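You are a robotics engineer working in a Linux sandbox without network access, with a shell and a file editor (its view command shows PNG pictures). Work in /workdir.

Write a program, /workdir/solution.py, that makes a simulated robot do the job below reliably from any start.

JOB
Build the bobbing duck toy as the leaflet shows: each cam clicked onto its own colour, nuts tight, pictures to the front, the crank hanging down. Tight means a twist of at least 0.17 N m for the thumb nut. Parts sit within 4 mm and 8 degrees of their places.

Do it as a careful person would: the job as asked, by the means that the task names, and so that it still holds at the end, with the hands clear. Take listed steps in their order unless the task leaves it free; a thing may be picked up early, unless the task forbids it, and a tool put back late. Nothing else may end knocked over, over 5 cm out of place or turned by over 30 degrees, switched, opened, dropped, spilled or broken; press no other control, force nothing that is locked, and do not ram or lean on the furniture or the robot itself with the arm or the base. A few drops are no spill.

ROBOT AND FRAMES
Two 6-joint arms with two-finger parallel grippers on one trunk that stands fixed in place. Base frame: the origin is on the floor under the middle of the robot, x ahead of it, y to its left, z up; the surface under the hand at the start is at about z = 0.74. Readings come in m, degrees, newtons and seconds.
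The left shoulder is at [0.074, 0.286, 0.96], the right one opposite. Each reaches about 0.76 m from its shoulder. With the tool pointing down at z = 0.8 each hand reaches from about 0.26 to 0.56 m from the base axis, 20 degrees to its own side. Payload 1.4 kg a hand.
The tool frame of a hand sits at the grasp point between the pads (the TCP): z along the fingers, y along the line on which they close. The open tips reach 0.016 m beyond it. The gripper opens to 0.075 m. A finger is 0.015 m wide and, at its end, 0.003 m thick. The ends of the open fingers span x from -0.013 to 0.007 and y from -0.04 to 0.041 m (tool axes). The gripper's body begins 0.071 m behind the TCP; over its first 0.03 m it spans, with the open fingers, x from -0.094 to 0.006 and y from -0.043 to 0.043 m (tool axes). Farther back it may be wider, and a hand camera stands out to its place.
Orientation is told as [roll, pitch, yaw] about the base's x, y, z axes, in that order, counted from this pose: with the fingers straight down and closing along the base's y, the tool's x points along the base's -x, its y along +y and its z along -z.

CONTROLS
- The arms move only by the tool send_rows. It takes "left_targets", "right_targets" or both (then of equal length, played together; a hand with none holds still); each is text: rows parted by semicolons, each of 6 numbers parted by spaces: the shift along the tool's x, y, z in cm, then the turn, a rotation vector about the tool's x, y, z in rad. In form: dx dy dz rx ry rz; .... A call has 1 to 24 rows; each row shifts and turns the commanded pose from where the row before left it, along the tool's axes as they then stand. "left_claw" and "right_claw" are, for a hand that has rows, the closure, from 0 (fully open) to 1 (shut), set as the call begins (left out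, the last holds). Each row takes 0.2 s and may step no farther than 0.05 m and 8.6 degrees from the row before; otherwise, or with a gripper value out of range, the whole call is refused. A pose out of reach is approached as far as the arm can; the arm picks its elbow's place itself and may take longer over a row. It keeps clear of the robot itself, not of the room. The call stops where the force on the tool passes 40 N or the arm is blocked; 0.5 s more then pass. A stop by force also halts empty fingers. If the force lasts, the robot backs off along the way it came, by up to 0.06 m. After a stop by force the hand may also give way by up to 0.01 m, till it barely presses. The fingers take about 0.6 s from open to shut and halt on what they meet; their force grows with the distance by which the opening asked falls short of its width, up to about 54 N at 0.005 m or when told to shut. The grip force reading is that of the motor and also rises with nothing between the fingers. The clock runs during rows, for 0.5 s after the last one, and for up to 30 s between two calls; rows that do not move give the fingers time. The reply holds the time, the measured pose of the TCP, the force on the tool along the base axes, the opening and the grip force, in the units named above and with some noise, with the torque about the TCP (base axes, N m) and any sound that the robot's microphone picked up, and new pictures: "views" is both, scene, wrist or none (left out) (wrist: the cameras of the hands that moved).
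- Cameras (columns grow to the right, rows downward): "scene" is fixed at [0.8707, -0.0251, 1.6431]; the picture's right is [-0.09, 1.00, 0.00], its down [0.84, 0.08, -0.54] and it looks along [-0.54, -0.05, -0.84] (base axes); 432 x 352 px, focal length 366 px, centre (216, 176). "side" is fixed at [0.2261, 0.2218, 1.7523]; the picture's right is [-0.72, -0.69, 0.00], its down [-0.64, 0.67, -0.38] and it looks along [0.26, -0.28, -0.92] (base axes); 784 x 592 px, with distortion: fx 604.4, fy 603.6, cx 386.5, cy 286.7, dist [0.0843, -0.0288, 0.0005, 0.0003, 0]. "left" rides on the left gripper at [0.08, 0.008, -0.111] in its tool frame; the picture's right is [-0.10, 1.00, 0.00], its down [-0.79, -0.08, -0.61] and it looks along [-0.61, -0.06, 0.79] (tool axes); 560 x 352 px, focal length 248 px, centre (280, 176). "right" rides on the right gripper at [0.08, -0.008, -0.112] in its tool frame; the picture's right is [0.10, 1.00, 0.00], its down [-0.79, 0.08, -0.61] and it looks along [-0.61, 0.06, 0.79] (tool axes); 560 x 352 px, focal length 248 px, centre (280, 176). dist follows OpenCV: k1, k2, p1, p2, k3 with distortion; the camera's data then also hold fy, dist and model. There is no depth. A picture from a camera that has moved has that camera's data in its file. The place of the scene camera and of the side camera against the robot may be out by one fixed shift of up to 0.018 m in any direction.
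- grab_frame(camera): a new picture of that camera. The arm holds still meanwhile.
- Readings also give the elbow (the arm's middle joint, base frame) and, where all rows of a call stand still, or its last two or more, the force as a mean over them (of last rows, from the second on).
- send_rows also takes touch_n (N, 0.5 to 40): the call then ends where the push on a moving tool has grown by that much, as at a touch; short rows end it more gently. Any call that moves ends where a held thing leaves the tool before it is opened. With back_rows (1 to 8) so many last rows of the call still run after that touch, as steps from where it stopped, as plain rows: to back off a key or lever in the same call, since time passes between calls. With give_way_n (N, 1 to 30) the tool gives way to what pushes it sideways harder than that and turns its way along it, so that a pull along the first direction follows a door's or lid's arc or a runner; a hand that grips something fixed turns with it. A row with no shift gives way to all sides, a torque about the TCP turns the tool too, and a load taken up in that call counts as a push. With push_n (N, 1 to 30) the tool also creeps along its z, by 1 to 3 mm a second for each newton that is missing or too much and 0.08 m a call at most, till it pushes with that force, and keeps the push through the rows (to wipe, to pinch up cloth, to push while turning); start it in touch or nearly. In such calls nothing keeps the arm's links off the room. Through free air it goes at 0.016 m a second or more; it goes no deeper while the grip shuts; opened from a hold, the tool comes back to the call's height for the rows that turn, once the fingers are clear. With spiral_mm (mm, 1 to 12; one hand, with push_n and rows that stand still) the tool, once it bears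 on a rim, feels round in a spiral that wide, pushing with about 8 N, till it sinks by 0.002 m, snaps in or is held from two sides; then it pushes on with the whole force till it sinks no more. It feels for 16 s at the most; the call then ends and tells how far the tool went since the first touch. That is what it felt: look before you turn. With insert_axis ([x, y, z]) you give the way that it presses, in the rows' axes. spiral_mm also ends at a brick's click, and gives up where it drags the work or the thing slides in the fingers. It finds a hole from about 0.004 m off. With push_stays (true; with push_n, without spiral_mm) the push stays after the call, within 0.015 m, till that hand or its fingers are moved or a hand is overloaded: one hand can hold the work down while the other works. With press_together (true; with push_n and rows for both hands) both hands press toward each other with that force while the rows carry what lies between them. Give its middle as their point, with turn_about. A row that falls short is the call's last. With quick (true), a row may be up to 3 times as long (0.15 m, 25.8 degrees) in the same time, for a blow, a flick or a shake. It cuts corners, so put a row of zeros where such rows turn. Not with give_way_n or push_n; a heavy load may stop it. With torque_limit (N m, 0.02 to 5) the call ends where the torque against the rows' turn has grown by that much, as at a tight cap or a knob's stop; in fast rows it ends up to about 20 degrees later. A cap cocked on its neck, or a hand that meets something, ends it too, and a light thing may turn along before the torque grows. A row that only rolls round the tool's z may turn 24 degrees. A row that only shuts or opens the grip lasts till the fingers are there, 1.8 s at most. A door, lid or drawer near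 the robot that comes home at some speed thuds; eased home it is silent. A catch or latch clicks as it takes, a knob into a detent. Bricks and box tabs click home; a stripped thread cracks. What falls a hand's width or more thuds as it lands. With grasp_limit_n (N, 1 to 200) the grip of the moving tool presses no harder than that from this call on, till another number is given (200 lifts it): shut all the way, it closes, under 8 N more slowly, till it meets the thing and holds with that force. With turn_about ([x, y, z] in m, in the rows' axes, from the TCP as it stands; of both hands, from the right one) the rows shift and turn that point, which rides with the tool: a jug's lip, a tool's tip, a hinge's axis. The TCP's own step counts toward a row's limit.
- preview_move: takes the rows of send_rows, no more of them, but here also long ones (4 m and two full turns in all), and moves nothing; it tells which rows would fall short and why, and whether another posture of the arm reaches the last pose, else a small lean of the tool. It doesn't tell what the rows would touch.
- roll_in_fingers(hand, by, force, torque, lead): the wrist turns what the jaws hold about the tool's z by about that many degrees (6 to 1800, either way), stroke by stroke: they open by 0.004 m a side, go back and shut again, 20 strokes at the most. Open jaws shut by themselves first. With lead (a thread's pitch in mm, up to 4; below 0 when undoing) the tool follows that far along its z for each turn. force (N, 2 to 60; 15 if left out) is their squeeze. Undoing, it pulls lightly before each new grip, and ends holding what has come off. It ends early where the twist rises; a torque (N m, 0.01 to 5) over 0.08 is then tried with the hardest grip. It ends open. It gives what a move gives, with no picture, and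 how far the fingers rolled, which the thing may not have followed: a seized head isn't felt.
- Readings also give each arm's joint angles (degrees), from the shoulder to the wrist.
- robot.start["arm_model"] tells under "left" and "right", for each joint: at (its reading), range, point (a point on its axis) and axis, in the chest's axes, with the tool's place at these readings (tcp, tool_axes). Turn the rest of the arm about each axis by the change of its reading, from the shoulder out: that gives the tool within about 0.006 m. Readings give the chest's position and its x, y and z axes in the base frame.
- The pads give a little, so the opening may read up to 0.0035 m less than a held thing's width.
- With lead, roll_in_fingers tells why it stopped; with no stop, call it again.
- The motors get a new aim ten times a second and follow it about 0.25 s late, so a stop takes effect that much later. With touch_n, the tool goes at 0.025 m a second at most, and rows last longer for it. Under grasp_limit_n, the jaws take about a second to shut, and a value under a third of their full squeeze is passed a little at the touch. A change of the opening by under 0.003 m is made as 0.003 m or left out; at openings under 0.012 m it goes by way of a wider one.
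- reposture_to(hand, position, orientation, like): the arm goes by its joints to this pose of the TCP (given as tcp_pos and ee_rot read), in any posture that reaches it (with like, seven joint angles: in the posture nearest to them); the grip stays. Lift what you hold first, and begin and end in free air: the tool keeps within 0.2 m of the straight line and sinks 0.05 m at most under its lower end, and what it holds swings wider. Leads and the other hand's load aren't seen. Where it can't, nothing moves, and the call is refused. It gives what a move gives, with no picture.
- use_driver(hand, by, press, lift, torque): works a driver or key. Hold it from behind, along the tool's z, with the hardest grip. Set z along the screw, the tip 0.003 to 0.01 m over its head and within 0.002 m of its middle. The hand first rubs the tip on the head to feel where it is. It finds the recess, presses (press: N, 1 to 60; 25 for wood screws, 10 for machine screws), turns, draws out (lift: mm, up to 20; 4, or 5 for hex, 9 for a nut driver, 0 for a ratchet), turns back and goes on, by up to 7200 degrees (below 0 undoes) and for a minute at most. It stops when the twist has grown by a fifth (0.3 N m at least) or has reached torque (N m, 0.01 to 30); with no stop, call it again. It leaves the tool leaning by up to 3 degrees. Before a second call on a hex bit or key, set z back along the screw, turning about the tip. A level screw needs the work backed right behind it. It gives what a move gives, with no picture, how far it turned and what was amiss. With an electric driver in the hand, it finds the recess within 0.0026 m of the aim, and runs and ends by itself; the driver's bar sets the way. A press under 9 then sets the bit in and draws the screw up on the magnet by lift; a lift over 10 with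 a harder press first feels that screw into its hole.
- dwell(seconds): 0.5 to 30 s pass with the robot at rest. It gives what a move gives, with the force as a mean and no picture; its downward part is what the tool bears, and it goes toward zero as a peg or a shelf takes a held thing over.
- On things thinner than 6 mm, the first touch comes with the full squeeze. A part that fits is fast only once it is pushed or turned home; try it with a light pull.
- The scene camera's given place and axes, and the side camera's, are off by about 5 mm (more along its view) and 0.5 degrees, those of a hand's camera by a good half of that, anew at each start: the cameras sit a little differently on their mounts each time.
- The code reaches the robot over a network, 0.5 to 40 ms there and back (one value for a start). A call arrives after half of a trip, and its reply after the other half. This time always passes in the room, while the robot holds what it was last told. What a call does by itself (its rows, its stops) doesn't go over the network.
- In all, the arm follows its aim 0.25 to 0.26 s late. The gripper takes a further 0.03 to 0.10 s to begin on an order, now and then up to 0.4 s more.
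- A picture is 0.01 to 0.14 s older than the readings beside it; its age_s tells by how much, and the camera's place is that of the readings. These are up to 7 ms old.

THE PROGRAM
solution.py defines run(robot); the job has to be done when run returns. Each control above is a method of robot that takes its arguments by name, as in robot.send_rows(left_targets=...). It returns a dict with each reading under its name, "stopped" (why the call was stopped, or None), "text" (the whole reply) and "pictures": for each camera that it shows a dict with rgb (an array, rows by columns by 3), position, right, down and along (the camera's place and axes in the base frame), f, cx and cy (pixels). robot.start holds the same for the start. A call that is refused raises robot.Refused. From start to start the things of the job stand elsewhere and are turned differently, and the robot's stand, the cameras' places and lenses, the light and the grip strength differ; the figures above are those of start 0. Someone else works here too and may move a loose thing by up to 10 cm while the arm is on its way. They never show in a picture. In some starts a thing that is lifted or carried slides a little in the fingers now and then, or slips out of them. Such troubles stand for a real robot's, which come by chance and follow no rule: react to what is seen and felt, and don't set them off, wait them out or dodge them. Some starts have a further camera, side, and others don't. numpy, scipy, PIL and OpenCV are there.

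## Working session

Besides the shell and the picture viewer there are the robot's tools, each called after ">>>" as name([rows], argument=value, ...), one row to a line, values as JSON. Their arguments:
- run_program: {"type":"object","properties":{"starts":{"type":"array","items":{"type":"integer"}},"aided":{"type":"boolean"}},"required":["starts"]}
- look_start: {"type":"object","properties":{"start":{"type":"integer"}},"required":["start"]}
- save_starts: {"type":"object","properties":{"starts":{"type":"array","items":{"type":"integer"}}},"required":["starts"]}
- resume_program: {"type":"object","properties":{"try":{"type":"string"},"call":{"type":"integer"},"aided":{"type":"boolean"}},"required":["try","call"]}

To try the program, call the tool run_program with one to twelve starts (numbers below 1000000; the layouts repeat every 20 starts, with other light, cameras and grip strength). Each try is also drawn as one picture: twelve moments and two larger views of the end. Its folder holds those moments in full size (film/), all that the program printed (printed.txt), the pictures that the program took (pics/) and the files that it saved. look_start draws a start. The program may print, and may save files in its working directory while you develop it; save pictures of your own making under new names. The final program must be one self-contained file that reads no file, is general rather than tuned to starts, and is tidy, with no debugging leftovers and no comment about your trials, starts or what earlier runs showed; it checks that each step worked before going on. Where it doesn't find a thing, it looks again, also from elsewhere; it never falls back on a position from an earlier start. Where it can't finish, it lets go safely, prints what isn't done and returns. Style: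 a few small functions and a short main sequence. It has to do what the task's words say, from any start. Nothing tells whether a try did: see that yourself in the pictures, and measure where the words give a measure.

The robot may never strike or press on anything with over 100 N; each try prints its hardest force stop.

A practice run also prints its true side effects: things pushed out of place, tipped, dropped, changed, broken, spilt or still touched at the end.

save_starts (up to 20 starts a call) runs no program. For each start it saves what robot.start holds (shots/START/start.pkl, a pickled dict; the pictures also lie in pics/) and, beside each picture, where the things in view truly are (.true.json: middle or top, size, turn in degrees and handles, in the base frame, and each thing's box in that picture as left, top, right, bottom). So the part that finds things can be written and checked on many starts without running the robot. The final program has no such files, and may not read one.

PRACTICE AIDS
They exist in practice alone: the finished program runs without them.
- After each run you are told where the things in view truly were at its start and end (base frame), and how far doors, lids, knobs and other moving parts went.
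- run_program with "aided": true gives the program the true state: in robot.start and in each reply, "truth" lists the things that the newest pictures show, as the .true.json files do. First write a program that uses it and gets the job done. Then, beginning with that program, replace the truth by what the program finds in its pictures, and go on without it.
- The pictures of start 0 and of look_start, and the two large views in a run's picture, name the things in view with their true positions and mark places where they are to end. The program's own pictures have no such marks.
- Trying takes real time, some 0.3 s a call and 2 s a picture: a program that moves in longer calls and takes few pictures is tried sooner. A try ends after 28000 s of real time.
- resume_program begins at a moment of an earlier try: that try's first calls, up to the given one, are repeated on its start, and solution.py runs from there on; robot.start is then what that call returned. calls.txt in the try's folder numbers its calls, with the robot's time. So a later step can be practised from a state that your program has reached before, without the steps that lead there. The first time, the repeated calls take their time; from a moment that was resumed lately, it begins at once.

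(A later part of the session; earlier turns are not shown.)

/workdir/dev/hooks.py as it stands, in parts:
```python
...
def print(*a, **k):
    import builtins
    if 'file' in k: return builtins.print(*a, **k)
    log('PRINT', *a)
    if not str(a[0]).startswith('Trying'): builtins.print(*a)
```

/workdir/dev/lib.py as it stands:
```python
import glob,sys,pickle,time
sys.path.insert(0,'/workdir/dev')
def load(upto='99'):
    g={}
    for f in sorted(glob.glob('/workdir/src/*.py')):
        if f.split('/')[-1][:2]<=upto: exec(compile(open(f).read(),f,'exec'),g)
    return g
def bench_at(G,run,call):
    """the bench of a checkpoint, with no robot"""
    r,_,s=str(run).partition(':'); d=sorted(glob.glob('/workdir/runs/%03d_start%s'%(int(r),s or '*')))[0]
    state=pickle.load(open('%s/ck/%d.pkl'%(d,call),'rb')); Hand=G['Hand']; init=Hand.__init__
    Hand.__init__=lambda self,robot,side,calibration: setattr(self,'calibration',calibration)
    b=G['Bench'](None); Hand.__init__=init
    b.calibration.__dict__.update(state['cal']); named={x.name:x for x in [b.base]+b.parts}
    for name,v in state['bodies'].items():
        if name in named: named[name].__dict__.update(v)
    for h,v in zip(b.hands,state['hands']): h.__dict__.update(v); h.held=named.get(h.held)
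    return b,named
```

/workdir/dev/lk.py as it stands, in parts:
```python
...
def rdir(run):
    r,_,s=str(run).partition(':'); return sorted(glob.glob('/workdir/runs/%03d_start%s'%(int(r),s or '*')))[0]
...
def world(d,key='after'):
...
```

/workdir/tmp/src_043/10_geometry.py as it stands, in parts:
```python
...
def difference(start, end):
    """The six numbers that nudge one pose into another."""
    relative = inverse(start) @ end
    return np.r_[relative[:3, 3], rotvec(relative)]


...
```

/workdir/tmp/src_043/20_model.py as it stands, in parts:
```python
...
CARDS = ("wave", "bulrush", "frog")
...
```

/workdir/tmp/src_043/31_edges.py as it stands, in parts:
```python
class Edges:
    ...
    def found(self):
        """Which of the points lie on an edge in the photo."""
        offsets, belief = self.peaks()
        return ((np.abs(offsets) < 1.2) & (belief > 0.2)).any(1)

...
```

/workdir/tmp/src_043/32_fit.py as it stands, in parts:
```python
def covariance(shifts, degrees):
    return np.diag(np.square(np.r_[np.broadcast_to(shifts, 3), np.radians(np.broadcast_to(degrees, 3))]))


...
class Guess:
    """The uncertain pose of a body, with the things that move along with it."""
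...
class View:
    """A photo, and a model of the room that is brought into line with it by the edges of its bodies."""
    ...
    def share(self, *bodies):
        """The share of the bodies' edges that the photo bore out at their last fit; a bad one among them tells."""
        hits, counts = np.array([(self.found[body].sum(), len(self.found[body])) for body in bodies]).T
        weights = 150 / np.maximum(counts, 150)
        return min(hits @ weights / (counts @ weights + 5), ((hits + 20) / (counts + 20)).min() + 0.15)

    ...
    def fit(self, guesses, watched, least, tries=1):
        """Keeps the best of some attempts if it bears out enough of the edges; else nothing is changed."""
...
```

View /workdir/tmp/a.png

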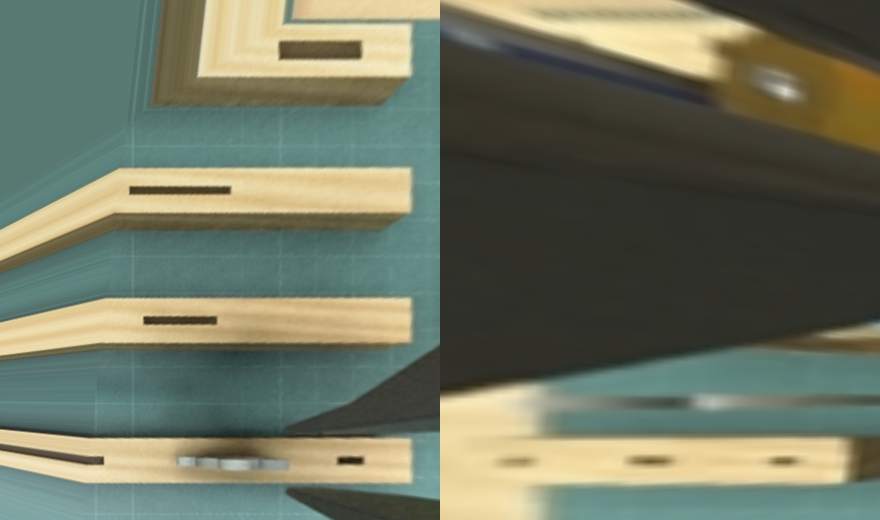

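```bash
cd /workdir/dev; cat > t40.py <<'EOF'
from lk import *
# finger offsets (tool frame) seen in looks with a held part
def fingers(d):
    ph,B=world(d); v=View(ph,list(B.values())); out=[]
    for k in ('finger 1','finger -1'):
        before=B[k].pose; g=Guess(B[k],covariance((.7,.7,.3),.05))
        ok=v.fit([g],[B[k]],.3); out.append('%s %.2f/%d'%(difference(before,B[k].pose)[:3].round(1),v.share(B[k]),len(v.found[B[k]])))
    return out
if __name__=='__main__':
  for run in sys.argv[1:]:
    print(run)
    for f in sorted(glob.glob(rdir(run)+'/look/*.pkl')):
        d=pickle.load(open(f,'rb'))
        if d['n']<4 or d['side']=='left' and (d['n']>128 or d['held'] and d['held'].split()[-1] in CARDS): print(d['n'],d['side'][0],d['held'],'w%.1f'%d['width'],*fingers(d))
EOF
python3 t40.py 43:55 43:50
```

```text
43:55
1 l None w75.0 [-1.2  1.6  0.6] 0.88/108 [-0.9 -0.6 -0.1] 0.61/99
2 r None w75.0 [-0.2  0.3 -0.1] 0.62/110 [-0.6 -0.4  0.3] 0.84/110
3 r None w75.0 [-0.2  0.3  0.1] 0.73/100 [-0.6 -0.4  0.3] 0.83/110
93 l teal wave w3.1 [-1.8  1.5 -0.4] 0.81/63 [-1.8  0.3 -0.2] 0.63/85
94 l teal wave w3.1 [-1.7  1.5 -0.4] 0.81/63 [-1.8  0.3 -0.2] 0.63/85
95 l teal wave w3.1 [-1.8  1.5 -0.4] 0.81/63 [-1.8  0.3 -0.2] 0.58/85
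99 l navy wave w3.1 [-1.9  1.5 -0.4] 0.84/62 [-1.9  0.3 -0.2] 0.54/86
100 l navy wave w3.1 [-1.9  1.5 -0.4] 0.83/64 [-1.9  0.4 -0.2] 0.55/86
133 l None w18.0 [-1.3  1.2 -0.3] 0.61/77 [-1.5  0.3 -0.2] 0.58/94
134 l None w18.0 [-1.2  1.1 -0.3] 0.61/79 [-1.5  0.2 -0.2] 0.61/93
135 l right bulrush w2.9 [-1.8  1.5 -0.4] 0.83/66 [-1.7  0.4 -0.2] 0.58/90
136 l right bulrush w2.9 [-1.8  1.5 -0.4] 0.82/66 [-1.7  0.4 -0.2] 0.58/90
138 l None w17.9 [-0.8  0.7 -0.1] 0.53/53 [-1.5  0.3 -0.2] 0.74/65
139 l None w17.9 [-1.1  1.  -0.3] 0.70/51 [-1.5  0.3 -0.2] 0.74/65
140 l left bulrush w2.9 [-1.3  1.3 -0.1] 0.63/60 [-1.7  0.4 -0.2] 0.69/66
141 l left bulrush w2.9 [-1.5  1.4 -0.2] 0.74/64 [-1.6  0.5 -0.2] 0.71/64
142 l None w9.9 [-1.   0.6 -0.1] 0.74/60 [-1.3  0.5 -0.2] 0.59/95
143 l None w17.9 [-1.1  1.1 -0.3] 0.71/50 [-1.5  0.3 -0.2] 0.74/65
144 l None w17.9 [-1.1  1.  -0.3] 0.70/52 [-1.4  0.3 -0.2] 0.70/65
145 l card frog w3.4 [-0.6  1.5 -0.1] 0.53/61 [-1.7  0.3 -0.2] 0.66/81
146 l card frog w3.4 [-1.7  1.4 -0.3] 0.78/58 [-1.6  0.4 -0.2] 0.71/60
147 l card frog w3.4 [-1.6  1.4 -0.2] 0.75/58 [-1.7  0.4 -0.2] 0.71/60
43:50
1 l None w75.0 [-0.7  0.5  0.4] 0.81/113 [-0.4 -0.4 -0.1] 0.58/108
2 r None w75.0 [-0.3  0.3 -0.1] 0.65/99 [-0.7 -0.6  0.4] 0.79/115
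3 r None w75.0 [-0.2  0.2 -0.1] 0.65/99 [-0.7 -0.6  0.4] 0.82/109
86 l teal wave w3.3 [-1.2  0.6 -0.3] 0.70/61 [-0.8 -0.1 -0.1] 0.61/89
87 l teal wave w3.3 [-1.2  0.6 -0.3] 0.70/61 [-0.8 -0.1 -0.1] 0.61/89
91 l navy wave w3.3 [-1.3  0.7 -0.3] 0.72/62 [-0.8 -0.1 -0.1] 0.58/87
92 l navy wave w3.3 [-1.3  0.7 -0.3] 0.72/62 [-0.8 -0.1 -0.1] 0.57/87
132 l None w17.6 [-0.2  0.1 -0.2] 0.84/56 [-0.6 -0.1 -0.1] 0.73/70
133 l None w17.6 [-0.3  0.2 -0.2] 0.89/56 [-0.6 -0.1 -0.1] 0.72/70
134 l left bulrush w3.0 [-1.   0.5 -0.2] 0.70/64 [-0.7 -0.1 -0.1] 0.71/68
135 l left bulrush w3.0 [-0.9  0.4 -0.2] 0.72/64 [-0.7 -0.1 -0.1] 0.71/68
136 l None w8.1 [-1.2  0.6 -0.3] 0.71/63 [-0.7 -0.1 -0.1] 0.61/98
137 l None w18.1 [-0.2  0.  -0.2] 0.77/61 [-0.6 -0.1 -0.1] 0.70/78
138 l None w18.1 [-0.   0.  -0.2] 0.78/59 [-0.6 -0.1 -0.1] 0.69/78
139 l card frog w3.5 [-1.   0.8 -0.2] 0.51/64 [-0.7 -0.1 -0.1] 0.59/88
140 l card frog w3.5 [-1.1  0.5 -0.2] 0.57/64 [-0.7 -0.1 -0.1] 0.59/88
```

```bash
cd /workdir && ls && wc -l src/* && ls dev exp runs | head -150
```

```text
build.py
dev
exp
pics
runs
shots
solution.py
src
start0
tmp
    16 src/00_head.py
   132 src/10_geometry.py
   197 src/20_model.py
   103 src/30_vision.py
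   105 src/31_edges.py
   162 src/32_fit.py
   135 src/35_search.py
   104 src/40_kinematics.py
   222 src/45_hand.py
    58 src/50_planning.py
   283 src/60_bench.py
   148 src/65_plans.py
   146 src/70_handling.py
   129 src/75_fastening.py
   153 src/90_main.py
  2093 total
dev:
__pycache__
ba.py
ba2.py
basic.py
cal1.pkl
calib0.py
calib1.py
do.py
ed.py
face.py
feas.py
fing.py
fing2.pkl
fing2.py
fing3.py
hooks.py
kin.py
lg.sh
lib.py
lk.py
mc.py
parts1.pkl
parts1.py
pk.py
sm.py
sn.py
t.py
t1.py
t10.py
t11.py
t12.py
t13.py
t14.py
t15.py
t16.py
t17.py
t18.py
t19.py
t2.py
t20.py
t21.py
t22.py
t23.py
t24.py
t25.py
t26.py
t27.py
t28.py
t29.py
t3.py
t30.py
t31.py
t32.py
t33.py
t34.py
t35.py
t36.py
t37.py
t38.py
t39.py
t4.py
t40.py
t5.py
t6.py
t7.py
t8.py
t9.py
u.py
view.py

exp:
e1.py
e10.py
e11.py
e12.py
e13.py
e14.py
e15.py
e16.py
e17.py
e18.py
e19.py
e2.py
e3.py
e4.py
e5.py
e6.py
e7.py
e8.py
e9.py

runs:
002_start0
003_start0
004_start0
005_start0
006_start0
007_start0
008_start1
009_start0
010_start0
011_start0
012_start0
013_start0
014_start0
015_start0
016_start0
017_start0
018_start0
019_start0
020_start0
021_start0
022_start12
022_start15
022_start18
022_start3
022_start8
023_start4
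024_start4
025_start0
026_start0
027_start0
028_start0
029_start0
030_start0
031_start0
032_start0
033_start0
034_start0
035_start0
035_start1
035_start10
035_start7
036_start1
036_start10
036_start13
036_start16
036_start7
036_start9
037_start12
037_start14
037_start15
037_start18
037_start19
037_start3
037_start4
037_start8
038_start20
038_start21
```

```bash
cd /workdir && cat src/70_handling.py src/90_main.py
```

```text
# ------------------------------------------------------------------ handling

HOVER, HOME = 2.5, 1.8
PECKS = np.array([(0, 0), (0, 0), (1.3, 0), (-1.3, 0), (0, 0.9), (0, -0.9), (2.6, 0), (-2.6, 0), (0, 0), (1.3, 1.3), (-1.3, -1.3),
                  (1.3, -1.3), (-1.3, 1.3), (3.9, 0), (-3.9, 0), (0, 2), (0, -2)])
ENTRIES = {"shaft": 8, "cam": 6.5, **dict.fromkeys(CARDS, 4)}
PUSHES = {"cam": (3, 6), "nut": (4,), "cheek": (8, 15, 22), "duck": (4, 8, 15), **dict.fromkeys(CARDS, (2,))}


def approach(bench, hand, target, watch, gap):
    """Comes to within a gap of a target, which may shift with each look."""
    way = bench.come_near(hand, target())
    length = np.linalg.norm(way)
    watch(bench.look(hand))
    hand.settle(shifted(target(), way), within=2.5, tries=3)
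    for left in [length / 2] * int(length > 50) + [min(gap, length)]:
        hand.line(shifted(target(), way * left / max(length, 1)), 8)
        watch(bench.look(hand))


def close_in(hand, target):
    """Settles the open fingers round something that they are to grip."""
    hand.settle(target, within=1.1, tries=3)
    if np.linalg.norm(hand.miss(target, PAD)[0]) > 3.5:
        raise Trouble(f"the {hand.side} hand did not get to its grip")


def take(bench, part, plan):
    hand = plan.hand

    def watch(view):
        if not bench.confirm(view, part):
            if not bench.search(view, part):
                part.lose()
            raise Trouble(f"the {part.name} is not where it was")
        if part.rack is None and view.share(part) < 0.85 and bench.search(view, part, view.share(part) + 0.1):
            raise Trouble(f"the {part.name} lies otherwise than it seemed to")

    hand.set_opening(plan.opening)
    approach(bench, hand, lambda: part.pose @ plan.grasp, watch, 5)
    hand.line(part.pose @ plan.grasp, 3)
    close_in(hand, part.pose @ plan.grasp)
    hand.set_opening(0)
    if not max(plan.width - 4.5, 0.3) < hand.width < plan.width + 2:
        hand.set_opening(plan.opening)
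        raise Trouble(f"the {part.name} was missed")
    hand.hold(part, plan.grasp)
    hand.heard = ""
    part.mounted = False
    hand.line(shifted(hand.tool(), 22 * Z), 5)


def press(hand, place, force, rocking=(0, 0, 0)):
    """Pushes the held part on its way into a place, and tells how far it still has to go."""
    part, tip = hand.held, inverse(hand.grasp)[:3, 3]
    way = -place.body.pose[:3, 2]
    target = pose(part.pose[:3, 3] + way * np.clip(place.height(part), 0, 8), place.pose()[:3, :3])
    hand.push(nudged(target, np.r_[0, 0, 0, np.radians(rocking)]) @ hand.grasp, force * way, tip)
    return place.height(part)


def within_reach(hand, place, relief):
    """Whether the hand has reach and room to lower its part into a place."""
    tools = [place.pose(height) @ hand.grasp for height in (place.depth + HOVER, max(place.depth - 12, 0))]
    return all(hand.leeway(tool) > 0 and relief.clearance(apply(tool, gripper_cloud(round(hand.width)))) > 0 for tool in tools)


def tilted_seat(bench, hand, place):
    """A cam's seat as the cam comes at it: tilted, so that one foot finds the side of the seat first."""
    relief, angle = bench.relief(hand.held), bench.shaft_angle(place.body)
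    tilts = np.array([10, -10, -16, 16, 22, 28]) * (-1 if angle > -8 else 1)
    for tilt in (*tilts, -angle):
        offset = pose(rotation=turn(Y, tilt)) @ pose(-(0.5 * np.sign(tilt) + 0.087 * tilt) * X)
        seat = Place(Body("seat", None, place.body.pose @ offset), place.offset, place.depth)
        if within_reach(hand, seat, relief):
            break
    return seat


def hook_on(bench, hand, seat, place, aside):
    """Lowers a tilted cam until both feet are past the top of its seat, and rights it as far as the hand can."""
    hand.line(seat.pose(place.depth - 9.4, aside) @ hand.grasp, 0.8)
    if seat.height(hand.held) > place.depth - 4:
        return False
    relief = bench.relief(hand.held)
    for angle in np.linspace(bench.shaft_angle(place.body), bench.shaft_angle(seat.body), 5):
        bench.turn_shaft(place.body, angle)
        if within_reach(hand, place, relief):
            break
    hand.line(place.pose(place.depth - 12.4, aside) @ hand.grasp, 1.2)
    return True


def slide_in(hand, place, aside):
    """Lowers the held part from over its place, and pushes it home if it has entered."""
    part = hand.held
    entered = max(place.depth - ENTRIES.get(part.kind, 5.5), HOME)
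    if place.height(part) > entered:
        hand.line(place.pose(entered - 2, aside) @ hand.grasp, 3)
    if place.height(part) > entered and press(hand, place, 2) > entered:
        return not place.depth
    height, before = place.height(part), np.inf
    while height > HOME and before - height > 4:
        hand.line(place.pose(max(height - 14, -3), aside) @ hand.grasp, 3)
        height, before = place.height(part), height
    for force in PUSHES.get(part.kind, (4, 8)):
        for rocking in ((0, 0, 0), (0, 1.5, 0), (0, -1.5, 0), (1.5, 0, 0), (-1.5, 0, 0)):
            if press(hand, place, force, rocking) < HOME:
                return True
    return part.kind in CARDS


def put(bench, hand, place):
    """Brings the held part to a place and into it, feeling round for the way in."""
    onto_shaft = hand.held.kind == "cam" and place.depth > 0

    def watch(view):
        if onto_shaft:
            bench.find_shaft(view, place.body)
        elif isinstance(place.body, Part):
            bench.find_in_play(view, place.body)

    def entry():
        return tilted_seat(bench, hand, place) if onto_shaft else place

    def over(aside=(0, 0)):
        return entry().pose(place.depth + HOVER + 0.6 * onto_shaft, aside) @ hand.grasp

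    approach(bench, hand, over, watch, 1)
    across = (inverse(place.body.pose) @ hand.tool())[:2, 1]
    for peck in PECKS @ [(across[1], -across[0]), across] / np.linalg.norm(across):
        aside = peck * ((0.2, 0.6) if onto_shaft else 1)
        hand.settle(over(aside), inverse(hand.grasp)[:3, 3])
        if (not onto_shaft or hook_on(bench, hand, entry(), place, aside)) and slide_in(hand, place, aside):
            return
        hand.line(shifted(hand.tool(), hand.held.pose[:3, 2] * (place.depth + HOVER + 1.5 - place.height(hand.held))), 3)
        watch(bench.look(hand))
    raise Trouble(f"the {hand.held.name} does not go in")


def let_go(bench, hand):
    """Opens the fingers and draws back."""
    hand.relax()
    hand.held = None
    hand.set_opening(hand.width + 1 + PARTING)
    hand.line(bench.way_out(hand, hand.tool(), bench.relief()), 6)
# ------------------------------------------------------------- main sequence

SURVEY = [(x, side * y, 0) for side in (-1, 1)
          for x, y in ((-140, 270), (-50, 270), (-140, 170), (-140, 340), (-60, 350), (0, 120), (-100, 20), (10, 0), (60, 270))]
FAILURES = (Trouble, np.linalg.LinAlgError)


def views(bench, points, headings=(0,), leans=(5, 25), offset=(50, 0, 130)):
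    """Views of one point after another, each by the nearer hand that reaches over it."""
    for point, heading in itertools.product(points, headings):
        across = apply(bench.calibration.kit, point)[1]
        for lean, hand in itertools.product(leans, sorted(bench.hands, key=lambda hand: -SIDE[hand.side] * across)):
            tool = pose(point, turn(Z, heading) @ turn(Y, -lean)) @ pose(offset, POINTING_DOWN)
            if hand.leeway(tool) > 0 and hand.allowed(tool, hand.cloud()) and not hand.held:
                bench.come_near(hand, tool)
                yield bench.look(hand)
                break


def close_views(bench, part):
    """Views of a part from the front, and from either side of that."""
    return views(bench, [apply(part.pose, cloud_of(part.shape).mean(0))], (0, 40, -40), (25, 10, 40), (10, 0, 90))


def find(bench, parts):
    """Looks for parts where they were last seen, and then all over the mat."""
    hints = [part.last_seen * (1, 1, 0) for part in parts if part.last_seen is not None]
    for view in itertools.chain(views(bench, hints, (0, 60, -60)), views(bench, SURVEY)):
        for part in sorted(parts, key=lambda part: part.kind == "nut"):
            if part.pose is None:
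                bench.search(view, part)
        if all(part.pose is not None for part in parts):
            return True
    return False


def home_of(part):
    """Where a part rests once it is put in its place: a nut at the start of its thread."""
    return part.parent.pose @ part.homes()[0] @ pose(THREAD * Z * (part.kind == "nut"))


def is_home(part):
    """Whether a part sits in its place, where the shaft and the nuts may turn."""
    misses = np.array([difference(home_of(part), part.pose @ symmetry) for symmetry in part.symmetries])
    misses[:, 4:] *= (part.kind != "shaft", part.kind != "nut")
    return ((np.linalg.norm(misses[:, :3], axis=1) < 3.8) & (np.degrees(np.linalg.norm(misses[:, 3:], axis=1)) < 7)).any()


def looks_at(bench, hand, part):
    """Views of a part that was let go: from where the hand is, unless it would see a card edge on, and from other sides."""
    return itertools.chain([] if part.kind in CARDS else [bench.look(hand)], close_views(bench, part))


def check_put_down(bench, hand, part, place):
    part.pose = place.pose() if place.depth else settled(part.shape, part.pose)
    if not any(bench.confirm(view, part, level(part, 2 * RESTING), level(part, DISTURBED)) for view in looks_at(bench, hand, part)):
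        part.lose()


def check_mounted(bench, hand, part):
    """Counts a part as mounted if a view bears that out; otherwise it is where it was last seen, or lost."""
    part.mounted, astray = True, None
    part.pose = part.pose if part.kind == "nut" else home_of(part)
    for view in looks_at(bench, hand, part):
        if part.kind == "cam":
            bench.find_shaft(view, part.parent)
        expected = part.pose
        if bench.confirm(view, part, SLACK.get(part.kind, SETTLED), level(part, DISTURBED)):
            if is_home(part):
                part.pose = part.pose if part.kind in ("shaft", "nut") else expected
                return
            part.pose, astray = expected, part.pose
    part.lose()
    part.pose = astray


def carry(bench, part):
    """Moves a part into its place, or to a spot from which it can be taken there."""
    if part.pose is None and not find(bench, [part]):
        raise Trouble(f"the {part.name} was not found")
    if part.parent in bench.parts and part.kind != "cam":
        bench.centre(part.parent)
    plan = Planner(bench, part).plan()
    hand, place = plan.hand, plan.place
    if not hand.held:
        take(bench, part, plan)
    put(bench, hand, place)
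    if plan.last and part.kind == "cam":
        snap_on(bench, hand, place)
    if plan.last and part.kind == "duck":
        straighten(bench, hand, place)
    let_go(bench, hand)
    if plan.last:
        check_mounted(bench, hand, part)
    else:
        check_put_down(bench, hand, part, place)


def persevere(robot, step, done, tries):
    """Repeats a step, each time from what is known by then, until it is done."""
    for _ in range(tries):
        try:
            step()
        except (*FAILURES, robot.Refused) as trouble:
            print(f"Trying again: {trouble}.")
        else:
            if done():
                return True
    return False


def get_bearings(bench):
    left, right = bench.hands
    for hand, other in ((left, right), (right, left)):
        bench.park(other)
        bench.find_kit(hand)
    find(bench, [part for part in bench.parts if part.pose is None])


def clear_hands(bench):
    for hand in bench.hands:
        if hand.held:
            set_down(bench, hand)
        bench.park(hand)


def set_down(bench, hand):
    """Lowers what a hand holds onto a free spot of the mat, however it hangs, and lets it go."""
    part, relief = hand.held, bench.relief(hand.held)
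    points = apply(hand.tool(), hand.cloud())
    shifts = [np.r_[spot, 1] - np.r_[part.pose[:2, 3], points[:, 2].min()] for spot in relief.free_spots()]
    shift = max(shifts, key=lambda shift: (hand.leeway(shifted(hand.tool(), shift)) > 0, relief.clearance(points + shift + 14 * Z)))
    target = shifted(hand.tool(), shift)
    bench.come_near(hand, target)
    hand.line(target, 4, touch_n=8)
    let_go(bench, hand)
    part.lose()


def run(robot):
    bench = Bench(robot)
    shaft = next(part for part in bench.parts if part.kind == "shaft")
    going = persevere(robot, lambda: get_bearings(bench), lambda: True, 3)
    for part in bench.parts:
        if going and part.kind == "deck":
            persevere(robot, lambda: hang_crank(bench, shaft, 3), lambda: True, 2)
        going = going and persevere(robot, lambda: carry(bench, part), lambda: part.mounted, 10)
        if part.kind == "nut":
            going = going and persevere(robot, lambda: tighten(bench, part), lambda: part.tight, 3)
    hanging = going and persevere(robot, lambda: hang_crank(bench, shaft, 5), lambda: True, 2)
    persevere(robot, lambda: clear_hands(bench), lambda: True, 3)
    undone = [part.name for part in bench.parts if not part.mounted or part.kind == "nut" and not part.tight] + ["the hanging crank"] * (not hanging)
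    print("Not done: " + ", ".join(undone) if undone else "The toy is built.")
```

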